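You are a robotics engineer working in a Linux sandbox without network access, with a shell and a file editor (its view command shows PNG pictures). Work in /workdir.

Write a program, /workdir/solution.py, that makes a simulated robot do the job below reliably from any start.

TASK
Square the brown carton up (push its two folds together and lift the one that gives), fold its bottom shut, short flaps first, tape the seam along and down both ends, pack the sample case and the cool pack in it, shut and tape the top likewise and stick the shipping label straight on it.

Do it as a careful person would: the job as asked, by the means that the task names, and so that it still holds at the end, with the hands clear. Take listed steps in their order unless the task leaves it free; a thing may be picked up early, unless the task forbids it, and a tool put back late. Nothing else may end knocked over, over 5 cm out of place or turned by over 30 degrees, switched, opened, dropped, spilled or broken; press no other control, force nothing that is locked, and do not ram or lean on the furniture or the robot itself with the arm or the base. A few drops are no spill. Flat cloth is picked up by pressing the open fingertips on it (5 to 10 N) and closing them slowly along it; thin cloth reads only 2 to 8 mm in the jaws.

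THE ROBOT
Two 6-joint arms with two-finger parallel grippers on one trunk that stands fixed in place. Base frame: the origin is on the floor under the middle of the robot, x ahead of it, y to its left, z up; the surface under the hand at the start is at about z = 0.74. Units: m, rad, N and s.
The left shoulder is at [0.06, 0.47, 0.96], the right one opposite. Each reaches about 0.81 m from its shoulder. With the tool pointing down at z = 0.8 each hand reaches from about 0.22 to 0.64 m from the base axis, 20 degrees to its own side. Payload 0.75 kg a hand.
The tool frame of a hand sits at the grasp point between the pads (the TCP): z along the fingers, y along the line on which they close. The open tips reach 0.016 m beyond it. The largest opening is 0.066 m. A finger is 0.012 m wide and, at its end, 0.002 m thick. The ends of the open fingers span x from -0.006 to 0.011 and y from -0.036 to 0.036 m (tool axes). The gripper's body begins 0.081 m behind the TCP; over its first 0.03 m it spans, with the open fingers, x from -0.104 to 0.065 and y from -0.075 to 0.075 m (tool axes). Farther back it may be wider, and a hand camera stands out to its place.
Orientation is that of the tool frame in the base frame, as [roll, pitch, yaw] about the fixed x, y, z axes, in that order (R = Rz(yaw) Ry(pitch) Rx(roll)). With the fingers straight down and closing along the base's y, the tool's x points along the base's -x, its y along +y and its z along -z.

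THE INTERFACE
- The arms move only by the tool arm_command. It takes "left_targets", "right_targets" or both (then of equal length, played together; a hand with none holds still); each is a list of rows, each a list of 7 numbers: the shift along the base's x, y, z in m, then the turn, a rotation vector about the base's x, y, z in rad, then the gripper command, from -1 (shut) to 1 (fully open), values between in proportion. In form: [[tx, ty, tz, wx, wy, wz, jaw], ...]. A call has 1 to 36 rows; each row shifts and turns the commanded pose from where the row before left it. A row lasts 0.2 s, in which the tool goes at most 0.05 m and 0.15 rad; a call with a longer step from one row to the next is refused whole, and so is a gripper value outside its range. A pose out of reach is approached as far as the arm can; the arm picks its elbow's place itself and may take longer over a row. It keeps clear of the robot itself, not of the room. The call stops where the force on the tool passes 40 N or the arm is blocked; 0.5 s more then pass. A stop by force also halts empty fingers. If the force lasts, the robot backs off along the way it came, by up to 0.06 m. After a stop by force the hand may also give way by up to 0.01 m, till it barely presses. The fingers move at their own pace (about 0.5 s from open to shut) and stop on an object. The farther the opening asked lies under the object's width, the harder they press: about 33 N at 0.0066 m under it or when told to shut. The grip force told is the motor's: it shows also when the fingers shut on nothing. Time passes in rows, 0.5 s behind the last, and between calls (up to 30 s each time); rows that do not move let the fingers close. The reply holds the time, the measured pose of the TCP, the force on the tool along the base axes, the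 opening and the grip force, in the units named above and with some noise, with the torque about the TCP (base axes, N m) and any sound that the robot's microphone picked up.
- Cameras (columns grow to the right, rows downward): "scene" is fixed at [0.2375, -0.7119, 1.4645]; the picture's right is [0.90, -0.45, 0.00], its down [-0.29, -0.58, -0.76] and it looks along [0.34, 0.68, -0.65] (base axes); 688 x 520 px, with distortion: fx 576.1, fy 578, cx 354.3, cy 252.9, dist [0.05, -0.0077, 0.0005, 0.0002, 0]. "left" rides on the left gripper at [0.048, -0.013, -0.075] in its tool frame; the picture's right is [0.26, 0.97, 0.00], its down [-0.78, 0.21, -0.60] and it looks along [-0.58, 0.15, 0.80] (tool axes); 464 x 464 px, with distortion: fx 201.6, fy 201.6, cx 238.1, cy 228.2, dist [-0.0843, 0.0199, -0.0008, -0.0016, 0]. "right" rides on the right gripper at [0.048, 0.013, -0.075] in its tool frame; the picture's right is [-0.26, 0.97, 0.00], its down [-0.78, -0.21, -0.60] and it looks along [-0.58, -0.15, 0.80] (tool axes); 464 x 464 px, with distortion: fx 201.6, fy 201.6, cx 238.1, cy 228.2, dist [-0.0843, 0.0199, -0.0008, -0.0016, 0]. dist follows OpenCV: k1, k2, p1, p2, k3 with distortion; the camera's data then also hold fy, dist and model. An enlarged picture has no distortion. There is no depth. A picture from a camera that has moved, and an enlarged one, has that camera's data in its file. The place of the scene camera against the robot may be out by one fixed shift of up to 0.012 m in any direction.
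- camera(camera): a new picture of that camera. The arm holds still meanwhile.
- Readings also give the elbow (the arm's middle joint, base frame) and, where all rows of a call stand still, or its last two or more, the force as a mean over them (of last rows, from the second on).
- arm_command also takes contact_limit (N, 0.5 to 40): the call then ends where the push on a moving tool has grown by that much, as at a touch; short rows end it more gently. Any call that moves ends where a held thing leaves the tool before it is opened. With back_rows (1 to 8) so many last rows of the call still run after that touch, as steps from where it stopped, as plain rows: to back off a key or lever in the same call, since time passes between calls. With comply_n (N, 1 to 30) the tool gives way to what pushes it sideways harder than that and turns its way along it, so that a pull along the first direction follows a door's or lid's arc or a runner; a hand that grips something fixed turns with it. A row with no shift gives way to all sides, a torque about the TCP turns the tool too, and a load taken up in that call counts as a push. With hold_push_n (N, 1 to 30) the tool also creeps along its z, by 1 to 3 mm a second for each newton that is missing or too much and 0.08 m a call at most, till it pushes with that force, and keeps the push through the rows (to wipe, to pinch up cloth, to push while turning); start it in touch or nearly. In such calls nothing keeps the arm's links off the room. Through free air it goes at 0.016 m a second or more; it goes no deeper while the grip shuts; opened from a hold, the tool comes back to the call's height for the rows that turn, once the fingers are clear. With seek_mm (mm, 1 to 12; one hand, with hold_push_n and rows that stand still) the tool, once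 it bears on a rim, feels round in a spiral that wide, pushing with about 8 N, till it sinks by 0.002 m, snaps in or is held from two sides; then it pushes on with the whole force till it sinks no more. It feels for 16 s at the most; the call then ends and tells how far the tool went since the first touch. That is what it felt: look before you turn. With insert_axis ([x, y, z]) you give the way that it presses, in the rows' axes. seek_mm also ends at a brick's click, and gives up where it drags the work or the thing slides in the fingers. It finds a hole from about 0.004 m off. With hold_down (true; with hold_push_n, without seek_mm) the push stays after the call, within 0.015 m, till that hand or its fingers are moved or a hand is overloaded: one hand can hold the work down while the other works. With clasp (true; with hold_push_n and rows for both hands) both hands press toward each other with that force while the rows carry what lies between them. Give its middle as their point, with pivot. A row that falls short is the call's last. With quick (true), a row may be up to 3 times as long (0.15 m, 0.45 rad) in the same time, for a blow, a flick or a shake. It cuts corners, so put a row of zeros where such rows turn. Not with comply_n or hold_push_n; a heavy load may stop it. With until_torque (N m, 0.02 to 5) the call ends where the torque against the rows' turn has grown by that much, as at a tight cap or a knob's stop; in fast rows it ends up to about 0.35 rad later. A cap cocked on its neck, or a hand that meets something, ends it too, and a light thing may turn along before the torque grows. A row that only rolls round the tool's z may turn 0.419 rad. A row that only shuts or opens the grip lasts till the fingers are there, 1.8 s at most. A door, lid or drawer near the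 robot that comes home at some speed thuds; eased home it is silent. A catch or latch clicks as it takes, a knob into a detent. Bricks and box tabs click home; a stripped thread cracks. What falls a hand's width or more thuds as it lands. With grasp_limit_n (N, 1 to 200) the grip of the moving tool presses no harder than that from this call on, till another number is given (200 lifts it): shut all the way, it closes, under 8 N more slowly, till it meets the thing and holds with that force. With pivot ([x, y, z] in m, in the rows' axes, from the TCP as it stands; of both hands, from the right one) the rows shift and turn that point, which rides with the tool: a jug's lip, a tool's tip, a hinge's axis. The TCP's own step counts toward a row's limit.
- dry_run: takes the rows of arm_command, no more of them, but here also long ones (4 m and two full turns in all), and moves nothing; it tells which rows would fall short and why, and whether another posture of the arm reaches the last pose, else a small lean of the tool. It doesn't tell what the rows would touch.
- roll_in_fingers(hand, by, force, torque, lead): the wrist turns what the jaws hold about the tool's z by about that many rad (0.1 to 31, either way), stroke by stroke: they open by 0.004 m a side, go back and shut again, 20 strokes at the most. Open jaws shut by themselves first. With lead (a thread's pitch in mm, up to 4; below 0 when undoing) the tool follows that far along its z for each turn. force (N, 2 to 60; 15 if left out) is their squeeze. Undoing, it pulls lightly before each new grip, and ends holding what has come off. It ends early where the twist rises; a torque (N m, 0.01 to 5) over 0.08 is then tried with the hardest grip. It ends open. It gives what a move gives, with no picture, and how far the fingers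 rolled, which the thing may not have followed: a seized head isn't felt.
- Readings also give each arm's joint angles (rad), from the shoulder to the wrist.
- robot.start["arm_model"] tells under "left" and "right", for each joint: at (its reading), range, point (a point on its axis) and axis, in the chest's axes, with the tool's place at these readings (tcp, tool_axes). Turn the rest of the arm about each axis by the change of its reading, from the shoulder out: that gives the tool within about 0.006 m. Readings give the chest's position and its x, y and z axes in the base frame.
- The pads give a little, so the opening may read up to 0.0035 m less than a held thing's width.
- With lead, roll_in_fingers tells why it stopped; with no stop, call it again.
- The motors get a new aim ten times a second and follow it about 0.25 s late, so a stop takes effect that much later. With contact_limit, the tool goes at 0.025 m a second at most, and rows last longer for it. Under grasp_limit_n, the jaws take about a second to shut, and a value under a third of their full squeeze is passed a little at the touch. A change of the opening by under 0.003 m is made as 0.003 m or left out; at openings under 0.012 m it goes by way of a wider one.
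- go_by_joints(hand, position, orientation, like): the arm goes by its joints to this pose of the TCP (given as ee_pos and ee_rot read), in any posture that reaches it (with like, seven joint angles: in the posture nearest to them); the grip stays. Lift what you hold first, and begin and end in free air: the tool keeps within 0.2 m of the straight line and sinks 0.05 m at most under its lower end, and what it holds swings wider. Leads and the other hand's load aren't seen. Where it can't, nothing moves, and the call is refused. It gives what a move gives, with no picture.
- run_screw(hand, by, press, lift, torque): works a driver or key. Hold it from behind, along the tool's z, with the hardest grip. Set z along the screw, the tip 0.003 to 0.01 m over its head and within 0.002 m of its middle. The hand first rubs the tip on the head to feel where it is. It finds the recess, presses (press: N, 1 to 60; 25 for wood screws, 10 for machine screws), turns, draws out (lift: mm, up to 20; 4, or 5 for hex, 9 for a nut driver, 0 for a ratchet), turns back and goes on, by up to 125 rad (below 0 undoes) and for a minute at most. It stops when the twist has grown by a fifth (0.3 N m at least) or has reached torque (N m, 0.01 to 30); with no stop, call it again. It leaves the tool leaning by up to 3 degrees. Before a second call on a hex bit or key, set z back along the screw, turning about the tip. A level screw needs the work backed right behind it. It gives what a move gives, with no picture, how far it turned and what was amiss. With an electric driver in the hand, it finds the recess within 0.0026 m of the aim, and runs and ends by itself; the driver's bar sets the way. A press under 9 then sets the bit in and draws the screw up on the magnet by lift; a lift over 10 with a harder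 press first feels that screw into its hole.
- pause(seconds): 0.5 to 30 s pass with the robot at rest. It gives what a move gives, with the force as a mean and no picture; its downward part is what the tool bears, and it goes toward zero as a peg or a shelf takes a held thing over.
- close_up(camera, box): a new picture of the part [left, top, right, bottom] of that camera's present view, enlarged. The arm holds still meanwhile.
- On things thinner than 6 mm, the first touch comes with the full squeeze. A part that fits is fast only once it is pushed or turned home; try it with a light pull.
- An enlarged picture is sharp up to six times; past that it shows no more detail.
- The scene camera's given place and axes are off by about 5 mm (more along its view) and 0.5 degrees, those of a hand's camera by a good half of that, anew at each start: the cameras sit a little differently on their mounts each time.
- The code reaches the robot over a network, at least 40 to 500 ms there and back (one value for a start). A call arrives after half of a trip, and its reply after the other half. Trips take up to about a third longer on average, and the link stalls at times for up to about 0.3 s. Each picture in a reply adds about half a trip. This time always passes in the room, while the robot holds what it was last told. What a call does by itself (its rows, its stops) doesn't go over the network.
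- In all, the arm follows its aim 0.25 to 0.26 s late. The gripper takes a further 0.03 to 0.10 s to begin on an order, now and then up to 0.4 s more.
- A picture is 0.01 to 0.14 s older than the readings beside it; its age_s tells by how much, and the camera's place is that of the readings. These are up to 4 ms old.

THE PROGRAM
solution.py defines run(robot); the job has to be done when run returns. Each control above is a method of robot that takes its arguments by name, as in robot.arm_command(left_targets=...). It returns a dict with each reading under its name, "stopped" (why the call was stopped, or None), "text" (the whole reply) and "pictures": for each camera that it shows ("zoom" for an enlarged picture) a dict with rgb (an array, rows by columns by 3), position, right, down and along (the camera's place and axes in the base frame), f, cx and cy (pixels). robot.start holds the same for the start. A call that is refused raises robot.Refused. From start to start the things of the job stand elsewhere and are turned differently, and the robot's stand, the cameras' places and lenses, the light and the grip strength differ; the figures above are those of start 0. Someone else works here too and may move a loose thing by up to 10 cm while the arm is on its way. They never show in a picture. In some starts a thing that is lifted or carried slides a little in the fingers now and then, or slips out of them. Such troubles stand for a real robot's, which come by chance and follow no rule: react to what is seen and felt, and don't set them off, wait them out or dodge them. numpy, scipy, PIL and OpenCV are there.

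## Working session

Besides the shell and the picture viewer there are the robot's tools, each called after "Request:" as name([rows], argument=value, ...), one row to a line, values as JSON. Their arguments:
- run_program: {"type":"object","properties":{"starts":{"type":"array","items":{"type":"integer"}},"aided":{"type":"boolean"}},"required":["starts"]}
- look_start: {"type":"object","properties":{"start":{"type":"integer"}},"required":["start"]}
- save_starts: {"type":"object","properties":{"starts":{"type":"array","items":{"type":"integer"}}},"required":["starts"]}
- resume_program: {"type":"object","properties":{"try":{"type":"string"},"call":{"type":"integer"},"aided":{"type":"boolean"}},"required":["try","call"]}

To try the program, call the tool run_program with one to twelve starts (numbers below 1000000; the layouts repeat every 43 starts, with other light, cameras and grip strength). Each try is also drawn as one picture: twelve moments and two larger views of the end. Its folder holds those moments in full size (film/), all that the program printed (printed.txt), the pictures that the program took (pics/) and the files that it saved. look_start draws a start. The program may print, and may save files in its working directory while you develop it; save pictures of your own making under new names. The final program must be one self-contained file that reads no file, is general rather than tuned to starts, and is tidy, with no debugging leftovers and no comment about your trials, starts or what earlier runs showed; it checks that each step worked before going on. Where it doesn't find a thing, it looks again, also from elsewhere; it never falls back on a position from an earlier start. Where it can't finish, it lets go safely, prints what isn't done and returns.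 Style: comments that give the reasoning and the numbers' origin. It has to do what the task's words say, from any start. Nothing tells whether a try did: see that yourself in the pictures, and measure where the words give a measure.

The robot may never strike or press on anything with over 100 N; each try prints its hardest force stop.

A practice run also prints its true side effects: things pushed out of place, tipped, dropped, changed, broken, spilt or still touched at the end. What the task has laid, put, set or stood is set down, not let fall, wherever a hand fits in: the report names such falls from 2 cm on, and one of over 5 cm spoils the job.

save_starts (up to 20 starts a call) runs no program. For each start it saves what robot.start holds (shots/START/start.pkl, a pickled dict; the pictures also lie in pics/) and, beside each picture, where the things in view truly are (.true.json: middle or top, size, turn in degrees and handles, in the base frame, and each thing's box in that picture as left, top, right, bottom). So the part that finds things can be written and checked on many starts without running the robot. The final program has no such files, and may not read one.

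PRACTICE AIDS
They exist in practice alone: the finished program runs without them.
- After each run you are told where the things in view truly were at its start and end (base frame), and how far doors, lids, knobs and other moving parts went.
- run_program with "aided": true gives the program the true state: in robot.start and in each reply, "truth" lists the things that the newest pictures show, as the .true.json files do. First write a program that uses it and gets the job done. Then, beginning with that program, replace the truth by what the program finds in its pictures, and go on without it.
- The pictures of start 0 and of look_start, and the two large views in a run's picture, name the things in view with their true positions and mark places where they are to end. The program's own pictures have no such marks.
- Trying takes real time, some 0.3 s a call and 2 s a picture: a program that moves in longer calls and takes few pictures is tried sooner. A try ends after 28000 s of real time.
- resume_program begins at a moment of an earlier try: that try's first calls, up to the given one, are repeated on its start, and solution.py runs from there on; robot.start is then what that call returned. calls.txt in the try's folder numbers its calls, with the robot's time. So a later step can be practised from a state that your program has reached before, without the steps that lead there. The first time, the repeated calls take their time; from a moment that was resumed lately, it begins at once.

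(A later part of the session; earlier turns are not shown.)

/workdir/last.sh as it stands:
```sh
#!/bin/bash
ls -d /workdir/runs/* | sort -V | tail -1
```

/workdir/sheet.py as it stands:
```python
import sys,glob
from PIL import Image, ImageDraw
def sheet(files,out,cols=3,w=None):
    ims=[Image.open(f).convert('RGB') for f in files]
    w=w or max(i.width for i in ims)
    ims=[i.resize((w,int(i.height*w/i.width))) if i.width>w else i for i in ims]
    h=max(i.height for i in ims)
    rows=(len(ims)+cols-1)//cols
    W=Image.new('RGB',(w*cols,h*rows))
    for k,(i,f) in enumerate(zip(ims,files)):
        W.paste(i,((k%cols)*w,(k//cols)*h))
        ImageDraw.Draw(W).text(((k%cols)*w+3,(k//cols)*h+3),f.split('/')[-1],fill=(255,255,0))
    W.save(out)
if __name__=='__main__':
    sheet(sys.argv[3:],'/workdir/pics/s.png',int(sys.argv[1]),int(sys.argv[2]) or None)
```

View /workdir/pics/s.png

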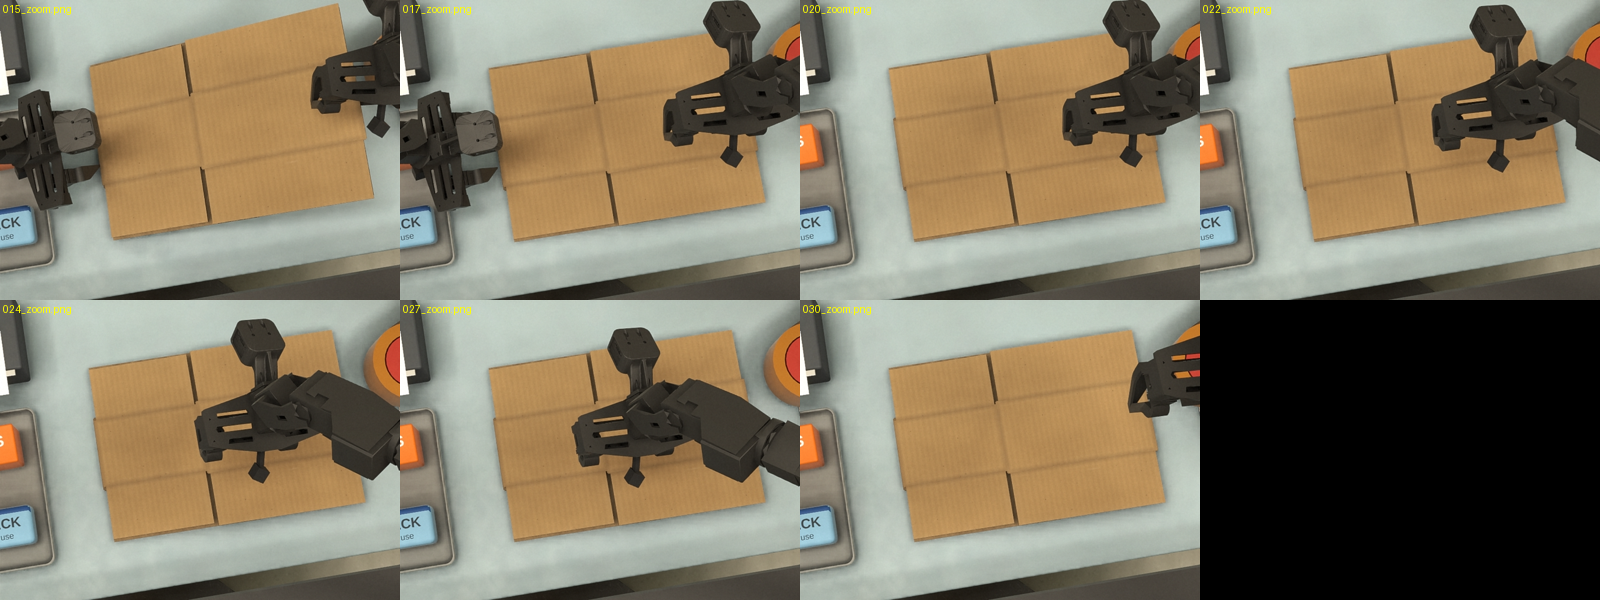

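```bash
cd /workdir && ls dev runs
```

```text
dev:
base.py
bot.py
e1.py
e2.py
e3.py
e4.py
fit1.py
fit2.py
off.py
vis.py

runs:
002_start1
005_start0
006_start0
007_start1
008_start24
009_start24
010_start24
011_start24
012_start24
013_start24
014_start24
```

```bash
cd /workdir && cat dev/base.py dev/bot.py && cat mk.sh res.sh
```

```text
import sys, time, pickle
import numpy as np, cv2
from scipy.spatial.transform import Rotation as Rot
from scipy.optimize import least_squares
np.set_printoptions(precision=4, suppress=True, linewidth=200)
TABLE=0.74
def unit(v):
    v=np.asarray(v,float); return v/np.linalg.norm(v)
def rot(v): return Rot.from_rotvec(np.asarray(v,float)).as_matrix()
def rotvec(R): return Rot.from_matrix(R).as_rotvec()
def rx(a): return rot([a,0,0])
def ry(a): return rot([0,a,0])
def rz(a): return rot([0,0,a])
rad=np.radians; deg=np.degrees
def V(*a): return np.array(a,float)
def frame(z,y=None,x=None):
    z=unit(z)
    if y is not None:
        y=np.asarray(y,float); y=unit(y-z*(y@z)); x=np.cross(y,z)
    else:
        x=np.asarray(x,float); x=unit(x-z*(x@z)); y=np.cross(z,x)
    return np.column_stack([x,y,z])
J=[0,1,3,4,5,6]
class Kin:
    def __init__(s,m,chest=(0,0,0.96)):
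        s.at=np.array(m['at'])[J]; s.rng=np.array(m['range'])[J]
        s.pt=np.array(m['point'])[J]+chest; s.ax=np.array([unit(a) for a in np.array(m['axis'])[J]])
        s.tcp=np.array(m['tcp'])+chest
        u,_,vt=np.linalg.svd(np.array(m['tool_axes']).T); s.R0=u@vt
    def chain(s,q):
        R=np.eye(3); t=np.zeros(3); P=[];A=[]
        for i in range(6):
            P.append(R@s.pt[i]+t); A.append(R@s.ax[i])
            a=s.ax[i]; d=q[i]-s.at[i]
            K=np.array([[0,-a[2],a[1]],[a[2],0,-a[0]],[-a[1],a[0],0]])
            Ri=np.eye(3)+np.sin(d)*K+(1-np.cos(d))*K@K
            t=R@(s.pt[i]-Ri@s.pt[i])+t; R=R@Ri
        return R@s.tcp+t,R@s.R0,np.array(P),np.array(A)
    def fk(s,q): return s.chain(q)[:2]
    def jac(s,q):
        p,R,P,A=s.chain(q)
        return np.vstack([np.cross(A,p-P).T,A.T])
    def ik(s,p,R,q0,n=60):
        q=np.array(q0,float)
        for _ in range(n):
            p1,R1,P,A=s.chain(q)
            e=np.r_[p-p1,0.2*rotvec(R@R1.T)]
            if e@e<1e-10: break
            Jm=np.vstack([np.cross(A,p1-P).T,0.2*A.T])
            dq=Jm.T@np.linalg.solve(Jm@Jm.T+1e-5*np.eye(6),e)
            q=np.clip(q+dq*min(1,0.4/np.abs(dq).max()),s.rng[:,0],s.rng[:,1])
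        return q,np.linalg.norm(e)
import re
HANDS=('left','right')
FRIC=V(.0025,.011,.009,.004,.0045,.004)
SAG=V(0,.037,.026,.06,0,0)
SOFT=V(.015,.0042,.0042,.025,.008,.08)
DOWN=frame([0,0,-1],y=[0,1,0])
class Bot:
    def __init__(s,robot):
        s.r=robot; s.last=robot.start; s.n=0; s.T={}
        st=pickle.load(open('/workdir/shots/0/start.pkl','rb'))
        s.kin={h:Kin(st['arm_model'][h]) for h in HANDS}
        s.cmd={h:s.pose(h) for h in HANDS}; s.goal=dict(s.cmd); s.qd={h:s.q(h) for h in HANDS}
        s.side={h:np.zeros(6) for h in HANDS}; s.load={h:(0,V(0,0,0)) for h in HANDS}
        s.jaw={h:1. for h in HANDS}; s.states={}
        s.note(robot.start); s.hist=[]; s.mem={}
    KEEP=('cmd','goal','qd','side','load','jaw','n','mem','scene')
    def snap(s): s.states[s.n]=pickle.dumps({k:getattr(s,k,None) for k in s.KEEP})
    def restore(s,run,n):
        s.states={k:v for k,v in pickle.load(open(f'/workdir/runs/{run}/states.pkl','rb')).items() if k<=n}
        for k,v in pickle.loads(s.states[n]).items(): setattr(s,k,v)
    def note(s,r):
        if r.get('truth'):
            s.T={}
            for t in r['truth']: s.T[t['name'].replace('brown carton ','')]=t
    def pose(s,h): return np.array(s.last[h+'_ee_pos']),Rot.from_euler('xyz',s.last[h+'_ee_rot']).as_matrix()
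    def q(s,h): return np.array(s.last[h+'_joint angles'])[J]
    def call(s,name,**k):
        s.snap()
        r=getattr(s.r,name)(**k); s.n+=1
        if 'left_ee_pos' in r: s.last=r
        s.note(r)
        s.hist.append((name,k,{a:b for a,b in r.items() if a!='pictures'},dict(s.cmd)))
        return r
    def pic(s,cam='scene'):
        return s.call('camera',camera=cam)['pictures'][cam]
    def zoom(s,cam,box): return s.call('close_up',camera=cam,box=[int(b) for b in box])['pictures']['zoom']
    def zoom_at(s,p,half=0.2,cam='scene'):
        if getattr(s,'scene',None) is None: s.scene={k:v for k,v in (s.r.start['pictures'].get('scene') or s.pic()).items() if k!='rgb'}
        c=s.scene; d=np.asarray(p)-c['position']; z=d@c['along']
        u=c['cx']+c['f']*(d@c['right'])/z; v=c['cy']+c['f']*(d@c['down'])/z; w=half*c['f']/z
        return s.zoom(cam,[max(0,u-w*1.33),max(0,v-w),min(688,u+w*1.33),min(520,v+w)])
    def aim(s,h,q,side):
        K=s.kin[h]; p,R,P,A=K.chain(q)
        lever=lambda c:(np.cross(c-P,[0,0,-1.])*A).sum(1)
        w,c=s.load[h]
        return K.fk(q+FRIC*side-SAG*lever(P[4]+.08*R[:,2])-SOFT*w*lever(p+R@c))
    def move(s,left=None,right=None,step=0.03,turn=0.11,hold=0,**kw):
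        """each a list of (p,R,jaw) waypoints; played together"""
        W={h:w for h,w in (('left',left),('right',right)) if w is not None}
        W={h:([w] if isinstance(w,tuple) else list(w)) for h,w in W.items()}
        N=max(len(w) for w in W.values())
        path={h:[] for h in W}; cur={h:(*s.goal[h],s.jaw[h]) for h in W}
        for i in range(N):
            n=1; d={}
            for h,w in W.items():
                t=list(w[min(i,len(w)-1)])+[None]*2
                t=tuple(cur[h][k] if t[k] is None else t[k] for k in range(3))
                dp=np.asarray(t[0])-cur[h][0]; dr=rotvec(t[1]@cur[h][1].T); d[h]=(cur[h],dp,dr,t[2]); cur[h]=t
                n=max(n,int(np.ceil(np.linalg.norm(dp)/step-1e-6)),int(np.ceil(np.linalg.norm(dr)/turn-1e-6)))
            for h,(c,dp,dr,j) in d.items(): path[h]+=[(c[0]+dp*f,rot(dr*f)@c[1],j) for f in np.arange(1,n+1)/n]
        plan={}
        for h in W:
            path[h]+=[path[h][-1]]*hold
            q=s.qd[h]; side=s.side[h]; cmd=s.cmd[h]; plan[h]=[(None,cmd,s.goal[h],q,side)]; worst=(0,9)
            for p,R,j in path[h]:
                q1,e=s.kin[h].ik(p,R,q); side=np.clip(side+(q1-q)/0.004,-1,1); q=q1
                worst=(max(worst[0],e),min(worst[1],abs(q[4])))
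                c=s.aim(h,q,side); dp=c[0]-cmd[0]; dr=rotvec(c[1]@cmd[1].T)
                dp*=min(1,.0499/(np.linalg.norm(dp)+1e-9)); dr*=min(1,.1499/(np.linalg.norm(dr)+1e-9))
                cmd=(cmd[0]+dp,rot(dr)@cmd[1])
                plan[h].append(([*map(float,dp),*map(float,dr),float(j)],cmd,(p,R),q,side))
            if worst[0]>1e-3 or worst[1]<.15: print('  IK',h,np.round(worst,3),q)
        n=len(path[h]); s.halted=False
        for k in range(1,n+1,36):
            r=s.call('arm_command',**{h+'_targets':[x[0] for x in plan[h][k:k+36]] for h in W},**kw)
            short=[l for l in r['text'].split('\n') if 'out of reach' in l]; why=r['stopped'] or ''
            m=re.search(r'row (\d+)',why or (short[0] if short else ''))
            s.halted=bool(why or short)
            if s.halted: print('  STOP',why[:250 if 'as was asked' not in why else 32],short)
            for h in W:
                i=min(n,k+35,k+int(m[1])-1 if m else 9999); a,c=plan[h][i-1],plan[h][i]
                s.cmd[h],s.goal[h],s.qd[h],s.side[h]=c[1:]; s.jaw[h]=c[0][6]
                if s.halted:
                    d=np.array(c[0][:3]); f=np.clip((s.pose(h)[0]-a[1][0])@d/(d@d+1e-12),0,1)
                    s.cmd[h]=(a[1][0]+f*d,rot(f*np.array(c[0][3:6]))@a[1][1])
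                    if 'row\'s line' not in r['text']: s.cmd[h]=s.pose(h)
                    d=c[2][0]-a[2][0]; f=(s.pose(h)[0]-a[2][0])@d/(d@d+1e-12)
                    s.goal[h]=(a[2][0]+f*d,rot(np.clip(f,0,1)*rotvec(c[2][1]@a[2][1].T))@a[2][1]) if 'as was asked' in why else s.pose(h)
                    s.qd[h]=s.kin[h].ik(*s.goal[h],s.q(h))[0]
                    if 'as was asked' in why and np.abs(c[0][:3]).max()>1e-4:
                        d=unit(c[0][:3]); s.cmd[h]=(s.cmd[h][0]+d*(d@(s.aim(h,s.qd[h],s.side[h])[0]-s.cmd[h][0])),s.cmd[h][1])
            if s.halted: break
        return r
    def trim(s,*hands,gain=1.):
        for h in hands:
            p,R=s.pose(h); s.cmd[h]=(s.cmd[h][0]+gain*(p-s.goal[h][0]),rot(gain*rotvec(R@s.goal[h][1].T))@s.cmd[h][1])
    def joints(s,h,p,R,like=None):
        k={} if like is None else {'like':[float(x) for x in np.insert(like,2,0)]}
        r=s.call('go_by_joints',hand=h,position=[float(x) for x in p],orientation=[float(x) for x in Rot.from_matrix(R).as_euler('xyz')],**k)
        s.goal[h]=s.cmd[h]=(np.asarray(p,float),R); s.qd[h]=s.kin[h].ik(p,R,s.q(h))[0]; s.side[h]=np.zeros(6); return r
    def show(s,tag='',hands=HANDS):
        o='[%d t%.0f] %s'%(s.n,s.last['t'],tag)
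        for h in hands:
            p,R=s.pose(h)
            o+=' |%s p%s e%s er%s F%s w%.1f'%(h[0],np.round(p,3),np.round((p-s.goal[h][0])*1e3).astype(int),np.round(deg(rotvec(R@s.goal[h][1].T))).astype(int),np.round(s.last[h+'_contact_force']).astype(int),1e3*s.last[h+'_grip_width'])
        extra=[l[:150] for l in s.last['text'].split('\n') if not l.startswith(('left','right','chest','t:','stopped'))]
        print(re.sub(r' +',' ',o).replace('[ ','['),*extra)
    def carton(s):
        o='    '
        c=s.T.get('brown carton')
        if c: o+='C%s yaw%d tilt%s '%(c['centre'],c['yaw'],c['tilt'])
        for k,t in sorted(s.T.items()):
            if 'now' in t: o+=''.join(w[0] for w in k.split()[:2])+':%d '%t['now']
        print(o)
def run(robot):
    sys.stdout=open('log.txt','w',buffering=1)
    b=Bot(robot)
    try: main(b)
    finally:
        b.snap(); pickle.dump(b.hist,open('hist.pkl','wb')); pickle.dump(b.states,open('states.pkl','wb'))
#!/bin/bash
cd /workdir; cat dev/base.py dev/bot.py "$@" > solution.py; python3 -m py_compile solution.py
#!/bin/bash
cd /workdir; L=$(./last.sh); echo $L $(date +%T); cat $L/log.txt; tail -n 8 $L/printed.txt | grep -v '^$'; python3 sheet.py ${1:-3} ${2:-450} $(ls $L/pics/*.png | grep -v /000_) 2>/dev/null
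```

```bash
cd /workdir && cat dev/e2.py && cat dev/vis.py dev/off.py
```

```text
def main(b):
    C=V(.367,-.028,TABLE); Rc=rz(rad(-90))
    P=lambda x,y,z: C+Rc@V(x,y,z)
    def L(x,z,t):
        t=rad(t); R=Rc@frame([np.sin(t),0,-np.cos(t)],y=[0,1,0]); return (P(x,0,z)-0.016*R[:,2],R,0.3)
    def Rr(x,z,t=20):
        t=rad(t); R=Rc@frame([-np.sin(t),0,-np.cos(t)],x=[0,-1,0]); return (P(x,0,z)-0.016*R[:,2]-.033*(Rc@V(np.cos(t),0,-np.sin(t))),R,1)
    b.joints('left',*L(-.125,.2,20)[:2]); b.joints('right',*Rr(.27,.2)[:2])
    b.move(left=L(-.118,.02,20),right=Rr(.265,.02)); b.show('over')
    b.move(left=L(-.118,-.02,20),contact_limit=4); zl=.02+b.goal['left'][0][2]-L(0,.02,20)[0][2]
    b.move(right=Rr(.265,-.02),contact_limit=4); zr=.02+b.goal['right'][0][2]-Rr(0,.02)[0][2]; b.show('down'); print(zl,zr)
    b.move(right=Rr(.265,zr+.003)); b.show('up')
    for x in (.25,.235,.225):
        b.move(right=Rr(x,zr+.003),step=.005); b.show('in'); b.carton()
    W=.145
    def at(th,xa,drop,back=0):
        th=rad(th); return Rr(xa+.21+W*np.cos(th)+back,zr+W*np.sin(th)-drop)
    b.move(right=[at(t,-.125,0) for t in (5,10,20,30)],step=.01); b.show('30'); b.carton()
    b.move(left=[L(-.118,zl+.004,20)]+[L(-.118+.015*k,zl+.004,20+4*k) for k in range(1,6)],right=[at(30,-.125,0)]+[at(30+9*k,-.125+.015*k+.003*k,.002*k) for k in range(1,6)],step=.01); b.show('75'); b.zoom_at(P(.05,0,.05)); b.carton()
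    b.move(right=at(80,-.035,.022),step=.005); b.show('80'); b.zoom_at(P(.05,0,.05)); b.carton()
    b.move(left=[L(-.06,zl+.01,40),L(-.1,.2,30),L(-.3,.25,20)]); b.show('left off'); b.zoom_at(P(.05,0,.05)); b.carton()
    for ths in ([90,100],[110,120],[130,135]):
        b.move(right=[at(t,-.035,.022,.01+.0003*(t-90)) for t in ths],step=0.01); b.show(str(ths[-1])); b.zoom_at(P(.05,0,.05)); b.carton()
    b.move(right=[at(t,-.035,.012,.02) for t in (120,105,90,80)]+[Rr(.25,.25)],step=0.01); b.show('back'); b.zoom_at(P(.05,0,.05)); b.carton()
    for i in range(1): b.call('pause',seconds=10); b.carton()
def project(c,P):
    d=np.asarray(P,float)-c['position']; z=d@np.asarray(c['along'])
    x=(d@np.asarray(c['right']))/z; y=(d@np.asarray(c['down']))/z
    if 'dist' in c:
        k1,k2,p1,p2,k3=c['dist']; r2=x*x+y*y; g=1+r2*(k1+r2*(k2+r2*k3))
        x,y=x*g+2*p1*x*y+p2*(r2+2*x*x),y*g+p1*(r2+2*y*y)+2*p2*x*y
    return np.stack([c['cx']+c['f']*x,c['cy']+c.get('fy',c['f'])*y],-1)
def rays(c,uv):
    uv=np.asarray(uv,float); x0=(uv[...,0]-c['cx'])/c['f']; y0=(uv[...,1]-c['cy'])/c.get('fy',c['f']); x,y=x0,y0
    if 'dist' in c:
        k1,k2,p1,p2,k3=c['dist']
        for _ in range(12):
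            r2=x*x+y*y; g=1+r2*(k1+r2*(k2+r2*k3))
            x,y=(x0-2*p1*x*y-p2*(r2+2*x*x))/g,(y0-p1*(r2+2*y*y)-2*p2*x*y)/g
    return x[...,None]*np.asarray(c['right'])+y[...,None]*np.asarray(c['down'])+np.asarray(c['along'])
def on_level(c,uv,z):
    d=rays(c,uv); return np.asarray(c['position'])+d*((z-c['position'][2])/d[...,2])[...,None]
def ortho(c,O,ex,ey,w,h,res):
    """picture of plane: col along ex, row along ey, centred on O"""
    a,b=np.meshgrid((np.arange(w)-w/2)*res,(np.arange(h)-h/2)*res)
    uv=project(c,np.asarray(O)+a[...,None]*ex+b[...,None]*ey).astype(np.float32)
    return cv2.remap(c['rgb'],uv[...,0],uv[...,1],cv2.INTER_LINEAR)
exec(open('/workdir/dev/base.py').read()); exec(open('/workdir/dev/vis.py').read())
import json,glob
from PIL import Image, ImageDraw
def load(f):
    c=json.load(open(f[:-4]+'.json')); c={k:(np.array(v) if isinstance(v,list) else v) for k,v in c.items()}
    c['rgb']=np.array(Image.open(f).convert('RGB')); return c
ST=pickle.load(open('/workdir/shots/0/start.pkl','rb'))
KIN={h:Kin(ST['arm_model'][h]) for h in ('left','right')}
def save(a,f='/workdir/pics/s.png'): Image.fromarray(a).save(f)
def truth(s):
    T={}
    for c in ['scene','left','right']:
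        for t in json.load(open(f'/workdir/shots/{s}/pics/000_{c}.true.json'))['things']: T[t['name'].replace('brown carton ','')]=t
    return T
def poly(im,c,P,col=(255,0,255),k=1):
    P=np.array(P); Q=np.vstack([np.linspace(P[i],P[(i+1)%len(P)],12) for i in range(len(P))])
    if ((Q-c['position'])@c['along']).min()<0.02: return
    cv2.polylines(im,[np.round(((project(c,Q)+.5)*k-.5)*8).astype(np.int32)],True,col,1,cv2.LINE_AA,3)
def rect(C,yaw,x0,x1,y0,y1,z):
    return [V(C[0],C[1],0)+rz(rad(yaw))@V(x,y,z) for x,y in ((x0,y0),(x1,y0),(x1,y1),(x0,y1))]
```

```bash
cd /workdir && ls runs/013_start24 runs/013_start24/pics runs/013_start24/film && cat runs/013_start24/log.txt && cat shots/24/pics/000_scene.true.json | head -150
```

```text
runs/013_start24:
calls.txt
film
film.png
hist.pkl
log.txt
pics
printed.txt
solution.py
states.pkl

runs/013_start24/film:
00_0s.png
01_7s.png
02_7s.png
03_13s.png
04_18s.png
05_18s.png
06_24s.png
07_24s.png
08_35s.png
09_40s.png
10_40s.png
11_40s.png

runs/013_start24/pics:
000_left.json
000_left.png
000_right.json
000_right.png
000_scene.json
000_scene.png
012_right.json
012_right.png
013_left.json
013_left.png
015_zoom.json
015_zoom.png
017_zoom.json
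017_zoom.png
020_zoom.json
020_zoom.png
022_zoom.json
022_zoom.png
025_zoom.json
025_zoom.png
027_zoom.json
027_zoom.png
[3 t7] over |l p[0.366 0.096 0.783] e[-1 0 -2] er[0 0 0] F[1 0 2] w25.9 |r p[0.364 -0.306 0.782] e[-3 -2 -2] er[0 0 0] F[0 0 3] w25.9
  STOP stopped in row 4 (right hand): the force on the tool passed its limit at 44 N (the readings are from after the stop); the commanded pose is now the measured one []
[4 t8] down |l p[0.365 0.097 0.757] e[0 0 0] er[0 0 0] F[-1 2 6] w25.4 |r p[0.365 -0.307 0.759] e[0 0 0] er[0 0 0] F[-6 -4 10] w24.8 stops so far: 1, the hardest at 44 N
{'left': np.float64(0.002244372945835904), 'right': np.float64(0.005080113188599356)}
[5 t9] up |l p[0.365 0.097 0.757] e[0 0 0] er[0 0 0] F[-3 3 4] w25.4 |r p[0.371 -0.304 0.762] e[4 0 1] er[0 -1 0] F[-2 0 -4] w25.9 stops so far: 1, the hardest at 44 N
[6 t10] in |l p[0.365 0.097 0.757] e[0 0 0] er[0 0 0] F[-2 2 4] w25.4 |r p[0.372 -0.291 0.763] e[4 0 2] er[0 -1 0] F[-2 -2 0] w25.9 stops so far: 1, the hardest at 44 N
    C[0.367, -0.028, 0.742] yaw-90 tilt0 bb:0 bt:0 bw:178 fb:0 ft:0 lb:0 lt:0 lw:2 
[7 t11] in |l p[0.365 0.097 0.757] e[0 0 0] er[0 0 0] F[-4 3 3] w25.6 |r p[0.373 -0.282 0.763] e[6 -1 2] er[0 -1 0] F[-3 -2 4] w25.9 stops so far: 1, the hardest at 44 N
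    C[0.366, -0.019, 0.742] yaw-89 tilt0 bb:0 bt:0 bw:178 fb:0 ft:0 lb:0 lt:0 lw:2 
[8 t13] in |l p[0.367 0.099 0.757] e[2 2 0] er[0 0 0] F[-1 2 2] w25.9 |r p[0.375 -0.278 0.763] e[8 -7 2] er[0 -1 -1] F[-3 -6 2] w25.9 stops so far: 1, the hardest at 44 N
    C[0.367, -0.015, 0.742] yaw-89 tilt0 bb:0 bt:0 bw:178 fb:0 ft:0 lb:0 lt:0 lw:2 
[9 t14] in |l p[0.37 0.103 0.757] e[5 5 0] er[0 0 0] F[0 5 4] w25.9 |r p[0.378 -0.274 0.762] e[10 -13 1] er[-1 -1 -2] F[-2 -9 2] w25.9 stops so far: 1, the hardest at 44 N
    C[0.37, -0.011, 0.742] yaw-90 tilt0 bb:0 bt:0 bw:178 fb:0 ft:0 lb:0 lt:0 lw:2 
[12 t15] 15 |l p[0.373 0.104 0.757] e[8 7 0] er[0 -1 0] F[-1 6 4] w25.9 |r p[0.379 -0.27 0.789] e[12 -16 -1] er[-1 -1 -2] F[-1 -10 -4] w25.9 stops so far: 1, the hardest at 44 N
    C[0.372, -0.009, 0.75] yaw-90 tilt4 bt:0 bw:178 ft:0 lb:0 lt:0 lw:2 rb:0 rt:0 rw:2 
[14 t18] 45 |l p[0.373 0.105 0.757] e[8 8 0] er[0 -1 0] F[-1 7 5] w25.8 |r p[0.384 -0.241 0.846] e[16 -17 6] er[-1 -2 -2] F[-1 -11 2] w25.9 stops so far: 1, the hardest at 44 N
    C[0.373, -0.009, 0.742] yaw-89 tilt0 bt:0 bw:142 fb:0 ft:0 lb:0 lt:0 lw:37 rb:0 rt:0 rw:37 
[16 t20] 75 |l p[0.374 0.106 0.757] e[9 9 0] er[0 0 1] F[-3 8 7] w25.8 |r p[0.388 -0.185 0.891] e[21 -11 21] er[1 -3 -2] F[-9 -16 24] w26.6 stops so far: 1, the hardest at 44 N
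    C[0.375, -0.009, 0.743] yaw-89 tilt1 bt:0 bw:112 fb:0 ft:0 lb:0 lt:0 lw:67 rb:0 rt:0 rw:67 
  STOP stopped in row 4 (right hand): the force on the tool passed its limit at 40 N (the readings are from after the stop); the commanded pose is now the measured one []
[18 t22] 90 |l p[0.38 0.112 0.757] e[14 15 0] er[0 0 2] F[-4 3 8] w25.6 |r p[0.401 -0.171 0.896] e[0 0 0] er[0 0 0] F[3 0 1] w25.9 stops so far: 2, the hardest at 44 N
    C[0.384, -0.004, 0.743] yaw-87 tilt1 bt:0 bw:110 fb:0 ft:0 lb:0 lt:0 lw:70 rb:0 rt:0 rw:70 
  STOP stopped in row 10 (right hand): the force on the tool passed its limit at 41 N (the readings are from after the stop); the commanded pose is now the measured one []
[20 t24] 110 |l p[0.399 0.132 0.757] e[34 35 0] er[1 -1 3] F[-1 3 7] w26.2 |r p[0.416 -0.153 0.895] e[0 0 0] er[0 0 0] F[4 0 1] w25.9 stops so far: 3, the hardest at 44 N
    C[0.4, 0.016, 0.742] yaw-90 tilt0 bt:0 bw:110 fb:0 ft:0 lb:0 lt:0 lw:69 rb:0 rt:0 rw:69 
[22 t27] back |l p[0.399 0.132 0.757] e[34 35 0] er[1 -1 2] F[-1 2 2] w26.2 |r p[0.367 -0.223 0.891] e[0 3 7] er[1 -1 0] F[5 2 -2] w25.9 stops so far: 3, the hardest at 44 N
    C[0.399, 0.014, 0.742] yaw-90 tilt0 bb:0 bw:154 fb:0 ft:0 lb:0 lt:0 lw:26 rb:0 rw:26 
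[24 t29] back |l p[0.399 0.132 0.757] e[34 35 0] er[1 -1 2] F[-1 2 2] w26.1 |r p[0.366 -0.303 0.891] e[-1 3 7] er[0 -1 0] F[5 1 -3] w25.9 stops so far: 3, the hardest at 44 N
    C[0.399, 0.014, 0.742] yaw-90 tilt0 bw:154 fb:0 ft:0 lb:0 lt:0 lw:26 rb:0 rw:26 
    C[0.399, 0.014, 0.742] yaw-90 tilt0 bw:154 fb:0 ft:0 lb:0 lt:0 lw:26 rb:0 rw:26 
    C[0.399, 0.014, 0.742] yaw-90 tilt0 bw:154 fb:0 ft:0 lb:0 lt:0 lw:26 rb:0 rw:26 
{"time_s": 0.0, "things": [{"name": "brown carton", "centre": [0.367, -0.028, 0.742], "size": [0.21, 0.101, 0.004], "yaw": -90.0, "tilt": 0, "foot_top_z": [0.74, 0.743]}, {"name": "sample case", "centre": [0.414, 0.22, 0.771], "size": [0.13, 0.052, 0.054], "yaw": -90.0, "tilt": 0, "foot_top_z": [0.744, 0.798], "box": [202, 232, 263, 269]}, {"name": "brown carton inside", "top": [0.322, -0.028, 0.816], "size": [0.198, 0.133], "yaw": -90.0}, {"name": "cool pack", "centre": [0.31, 0.22, 0.761], "size": [0.14, 0.052, 0.034], "yaw": -90.0, "tilt": 0, "foot_top_z": [0.744, 0.778], "box": [198, 286, 272, 323]}, {"name": "shipping label", "centre": [0.536, 0.19, 0.815], "size": [0.076, 0.114, 0.0], "yaw": -90.0, "tilt": 0, "foot_top_z": [0.814, 0.816], "box": [205, 154, 252, 217]}, {"name": "brown carton left wall", "centre": [0.367, 0.005, 0.748], "moves": "turns", "axis": [-1.0, 0.0, 0.0], "pivot": [0.367, -0.068, 0.749], "now": 2.0, "shut_open": [90.0, 0.0], "box": [299, 236, 375, 289]}, {"name": "brown carton left bottom flap", "centre": [0.283, 0.005, 0.748], "handles": [[0.255, -0.019, 0.749]], "moves": "turns", "axis": [0.0, -1.0, 0.03], "pivot": [0.32, 0.005, 0.748], "now": 0.0, "shut_open": [90.0, 0.0], "box": [308, 277, 382, 324]}, {"name": "brown carton front bottom flap", "centre": [0.279, -0.028, 0.742], "handles": [[0.251, 0.006, 0.742]], "moves":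 "turns", "axis": [0.0, 1.0, 0.0], "pivot": [0.316, -0.028, 0.742], "now": 0.0, "shut_open": [90.0, 0.0], "box": [314, 279, 410, 326]}, {"name": "brown carton back wall", "centre": [0.367, -0.173, 0.751], "moves": "turns", "axis": [-1.0, 0.0, 0.0], "pivot": [0.367, -0.278, 0.749], "now": 178.0, "shut_open": [90.0, 0.0], "box": [374, 213, 475, 277]}, {"name": "brown carton left top flap", "centre": [0.451, 0.005, 0.748], "handles": [[0.479, 0.005, 0.748]], "moves": "turns", "axis": [0.0, 1.0, -0.03], "pivot": [0.414, 0.005, 0.748], "now": 0.0, "shut_open": [90.0, 0.0], "box": [296, 197, 362, 242]}, {"name": "brown carton back bottom flap", "centre": [0.279, -0.173, 0.751], "handles": [[0.251, -0.207, 0.751]], "moves": "turns", "axis": [0.0, -1.0, 0.0], "pivot": [0.316, -0.173, 0.751], "now": 0.0, "shut_open": [90.0, 0.0], "box": [380, 270, 486, 314]}, {"name": "brown carton front top flap", "centre": [0.455, -0.028, 0.742], "handles": [[0.483, -0.028, 0.742]], "moves": "turns", "axis": [0.0, -1.0, 0.0], "pivot": [0.418, -0.028, 0.742], "now": 0.0, "shut_open": [90.0, 0.0], "box": [296, 196, 366, 208]}, {"name": "brown carton back top flap", "centre": [0.455, -0.173, 0.751], "handles": [[0.483, -0.173, 0.751]], "moves": "turns", "axis": [0.0, 1.0, 0.0], "pivot": [0.418, -0.173, 0.751], "now": 0.0, "shut_open": [90.0, 0.0], "box": [388, 179, 469, 219]}, {"name": "cold goods tray", "centre": [0.362, 0.22, 0.748], "size": [0.18, 0.22, 0.016], "yaw": -90.0, "tilt": 0, "foot_top_z": [0.74, 0.756], "box": [190, 219, 284, 341]}, {"name": "label feeder", "centre": [0.562, 0.19, 0.777], "size": [0.12, 0.118, 0.075], "yaw": -90.0, "tilt": 0, "foot_top_z": [0.74, 0.815], "box": [194, 140, 267, 210]}, {"name": "red tape gun", "centre": [0.407, -0.4, 0.769], "size": [0.307, 0.125, 0.058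], "yaw": 0.0, "tilt": 0, "foot_top_z": [0.74, 0.798], "handles": [[0.313, -0.417, 0.769]], "box": [494, 126, 566, 279]}]}
```

View /workdir/start0/pics/000_scene.png

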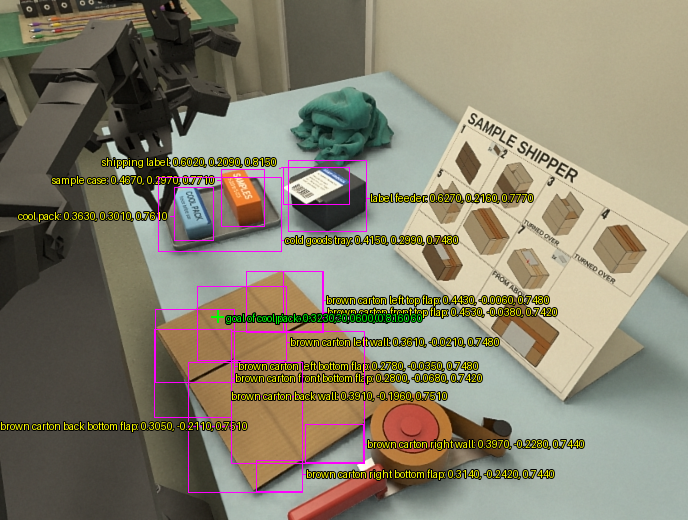

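View /workdir/runs/013_start24/film.png

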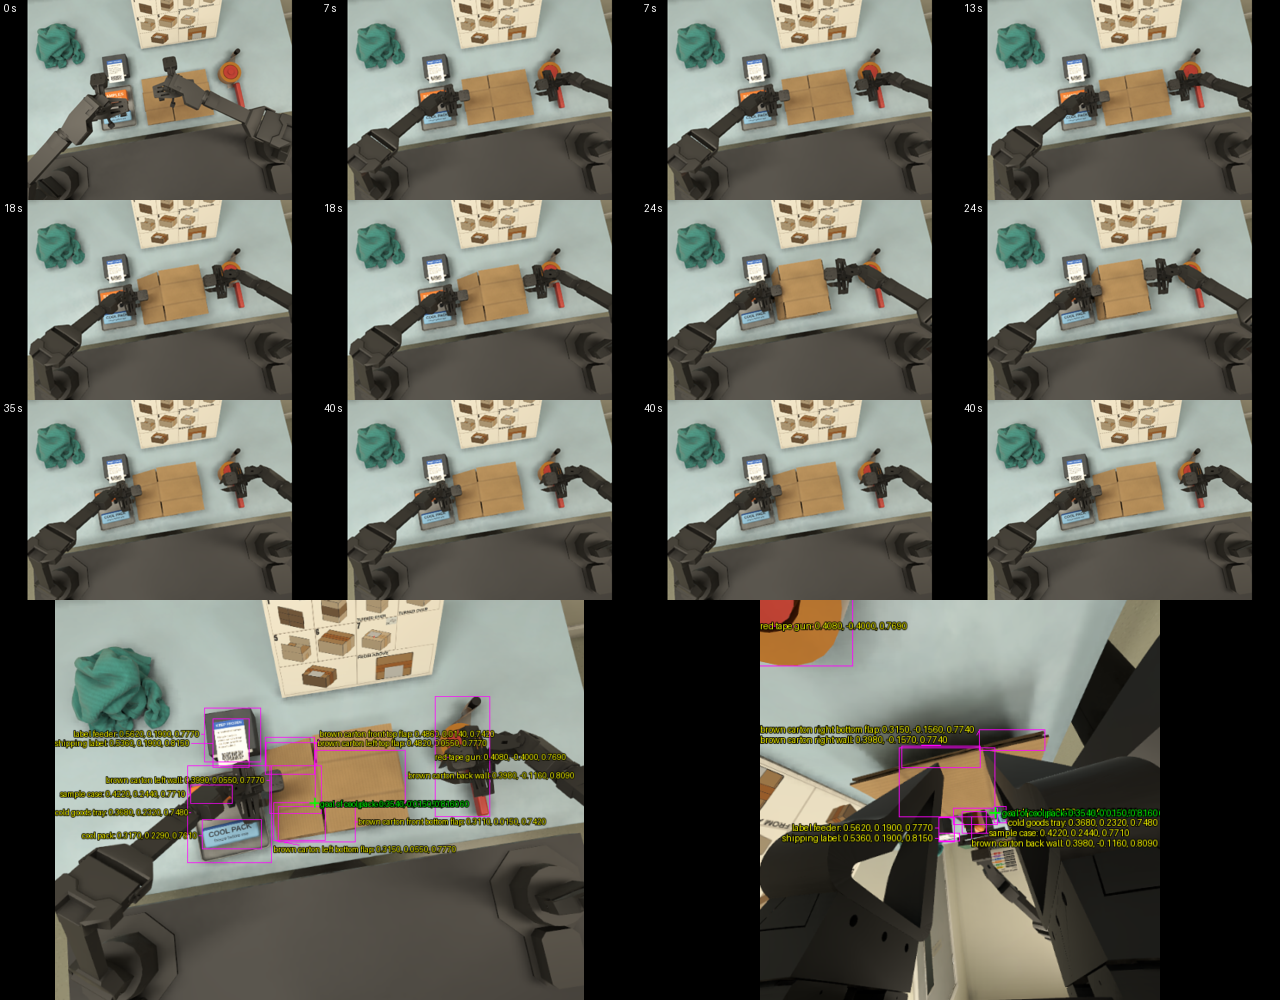

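```bash
cd /workdir && cat runs/013_start24/solution.py | sed -n '/^def main/,$p'; cat runs/014_start24/log.txt | cut -c1-260 | head -20; ls pics
```

```text
def main(b):
    C=V(.367,-.028,TABLE); Rc=rz(rad(-90))
    P=lambda x,y,z: C+Rc@V(x,y,z)
    tip=lambda p,R,j=None: (p-0.016*R[:,2],R,j)
    RL=Rc@frame([0.4,0,-1],y=[0,1,0]); RR=Rc@frame([-0.6,0,-1],y=[0,-1,0])
    b.joints('left',P(-.125,0,.2),RL); b.joints('right',P(.275,0,.2),RR)
    b.move(left=tip(P(-.118,0,.03),RL,-0.2),right=tip(P(.268,0,.03),RR,-0.2)); b.show('over')
    b.move(left=tip(P(-.118,0,-.003),RL),right=tip(P(.268,0,-.003),RR),step=.01); b.show('down')
    z={h:b.pose(h)[0][2]+.016*R[2,2]-TABLE for h,R in (('left',RL),('right',RR))}
    print(z)
    b.move(right=tip(P(.268,0,z['right']+.002),RR)); b.show('up')
    for x in (.255,.245,.235,.225):
        b.move(right=tip(P(x,0,z['right']+.002),RR),step=.005); b.show('in'); b.carton()
    b.pic('right'); b.pic('left')
    for ths in ([5,10,15],[25,35,45],[55,65,75],[82,90],[100,110]):
        W=[]
        for th in rad(ths):
            r=0.125-0.01*min(1,th/0.5)
            W.append(tip(P(.1+r*np.cos(th)+0.008*np.sin(th),0,z['right']+r*np.sin(th)),RR))
        b.move(right=W,step=0.01); b.show(str(ths[-1])); b.zoom_at(P(.05,0,.05)); b.carton()
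    b.move(right=tip(P(.19,0,.13),RR),step=0.01); b.show('back'); b.zoom_at(P(.05,0,.05)); b.carton()
    b.move(right=tip(P(.27,0,.13),RR),step=0.01); b.show('back'); b.carton()
    for i in range(2): b.call('pause',seconds=5); b.carton()
[3 t6] over |l p[0.367 0.096 0.773] e[0 1 -2] er[0 0 0] F[0 1 3] w43.0 |r p[0.364 -0.269 0.784] e[-3 -2 -2] er[0 0 0] F[0 -1 2] w65.9
  STOP stopped in row 2 (left hand): th []
  STOP stopped in row 2 (right hand): t []
[5 t10] down |l p[0.366 0.098 0.758] e[-1 2 0] er[0 0 0] F[-1 1 0] w42.9 |r p[0.364 -0.268 0.768] e[-4 -1 0] er[0 1 -1] F[1 -1 4] w65.8
0.0026649180607631884 0.0016782533334828154
[6 t10] up |l p[0.366 0.098 0.758] e[-2 2 0] er[0 0 0] F[-2 1 0] w42.9 |r p[0.364 -0.268 0.771] e[-3 -1 0] er[0 0 0] F[-1 0 -4] w65.9
[7 t12] in |l p[0.366 0.098 0.758] e[-2 2 0] er[0 0 0] F[-1 1 1] w42.9 |r p[0.368 -0.253 0.774] e[0 -1 3] er[0 -1 0] F[-3 -1 1] w65.9
    C[0.367, -0.027, 0.742] yaw-90 tilt0 bb:0 bt:0 bw:178 fb:0 ft:0 lb:0 lt:0 lw:2 
[8 t13] in |l p[0.366 0.098 0.758] e[-2 2 0] er[0 0 0] F[-1 0 0] w43.0 |r p[0.37 -0.241 0.773] e[3 -4 2] er[0 0 0] F[-4 -4 1] w65.9
    C[0.365, -0.016, 0.742] yaw-89 tilt0 bb:0 bt:0 bw:178 fb:0 ft:0 lb:0 lt:0 lw:2 
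[9 t14] in |l p[0.369 0.101 0.757] e[2 5 0] er[0 0 0] F[0 3 2] w43.0 |r p[0.373 -0.238 0.773] e[6 -10 2] er[0 -1 -1] F[-3 -6 1] w65.9
    C[0.368, -0.013, 0.742] yaw-89 tilt0 bb:0 bt:0 bw:178 fb:0 ft:0 lb:0 lt:0 lw:2 
[10 t16] 30 |l p[0.369 0.102 0.757] e[2 6 0] er[1 0 0] F[-1 5 4] w43.0 |r p[0.375 -0.228 0.841] e[8 -15 1] er[-1 0 -1] F[0 -8 -4] w65.9
    C[0.369, -0.01, 0.762] yaw-89 tilt11 bb:0 bt:0 bw:178 fb:0 ft:0 lb:0 lt:0 lw:2 
  STOP stopped in row 11 (left hand): the force on the tool passed its limit at 40 N (the readings are from after the stop); the commanded pose is now the measured one []
[11 t19] 75 |l p[0.395 0.063 0.756] e[0 0 0] er[0 0 0] F[-4 17 12] w42.9 |r p[0.39 -0.256 0.898] e[0 0 0] er[0 0 0] F[0 -6 4] w65.9 stops so far: 1, the hardest at 40 N
    C[0.393, -0.05, 0.781] yaw-91 tilt20 bb:0 bt:0 bw:178 fb:0 ft:0 lb:0 lt:0 lw:2 rb:0 rt:0 rw:2 
[13 t22] 80 |l p[0.393 0.067 0.757] e[-3 4 0] er[2 0 -1] F[2 -4 0] w42.9 |r p[0.364 -0.193 0.891] e[-3 9 2] er[1 0 1] F[-3 -2 0] w65.9 stops so far: 1, the hardest at 40 N
    C[0.392, -0.054, 0.742] yaw-90 tilt0 bb:0 bt:0 bw:178 fb:0 ft:0 lb:0 lt:0 lw:2 
[15 t26] left off |l p[0.368 0.28 1.017] e[2 3 12] er[2 -1 -2] F[4 -2 0] w43.0 |r p[0.365 -0.192 0.892] e[-2 10 3] er[1 -1 0] F[-4 -2 0] w65.9 stops so far: 1, the hardest at 40 N
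s.png
sheet0.png
sheet12.png
sheet18.png
sheet6.png
```

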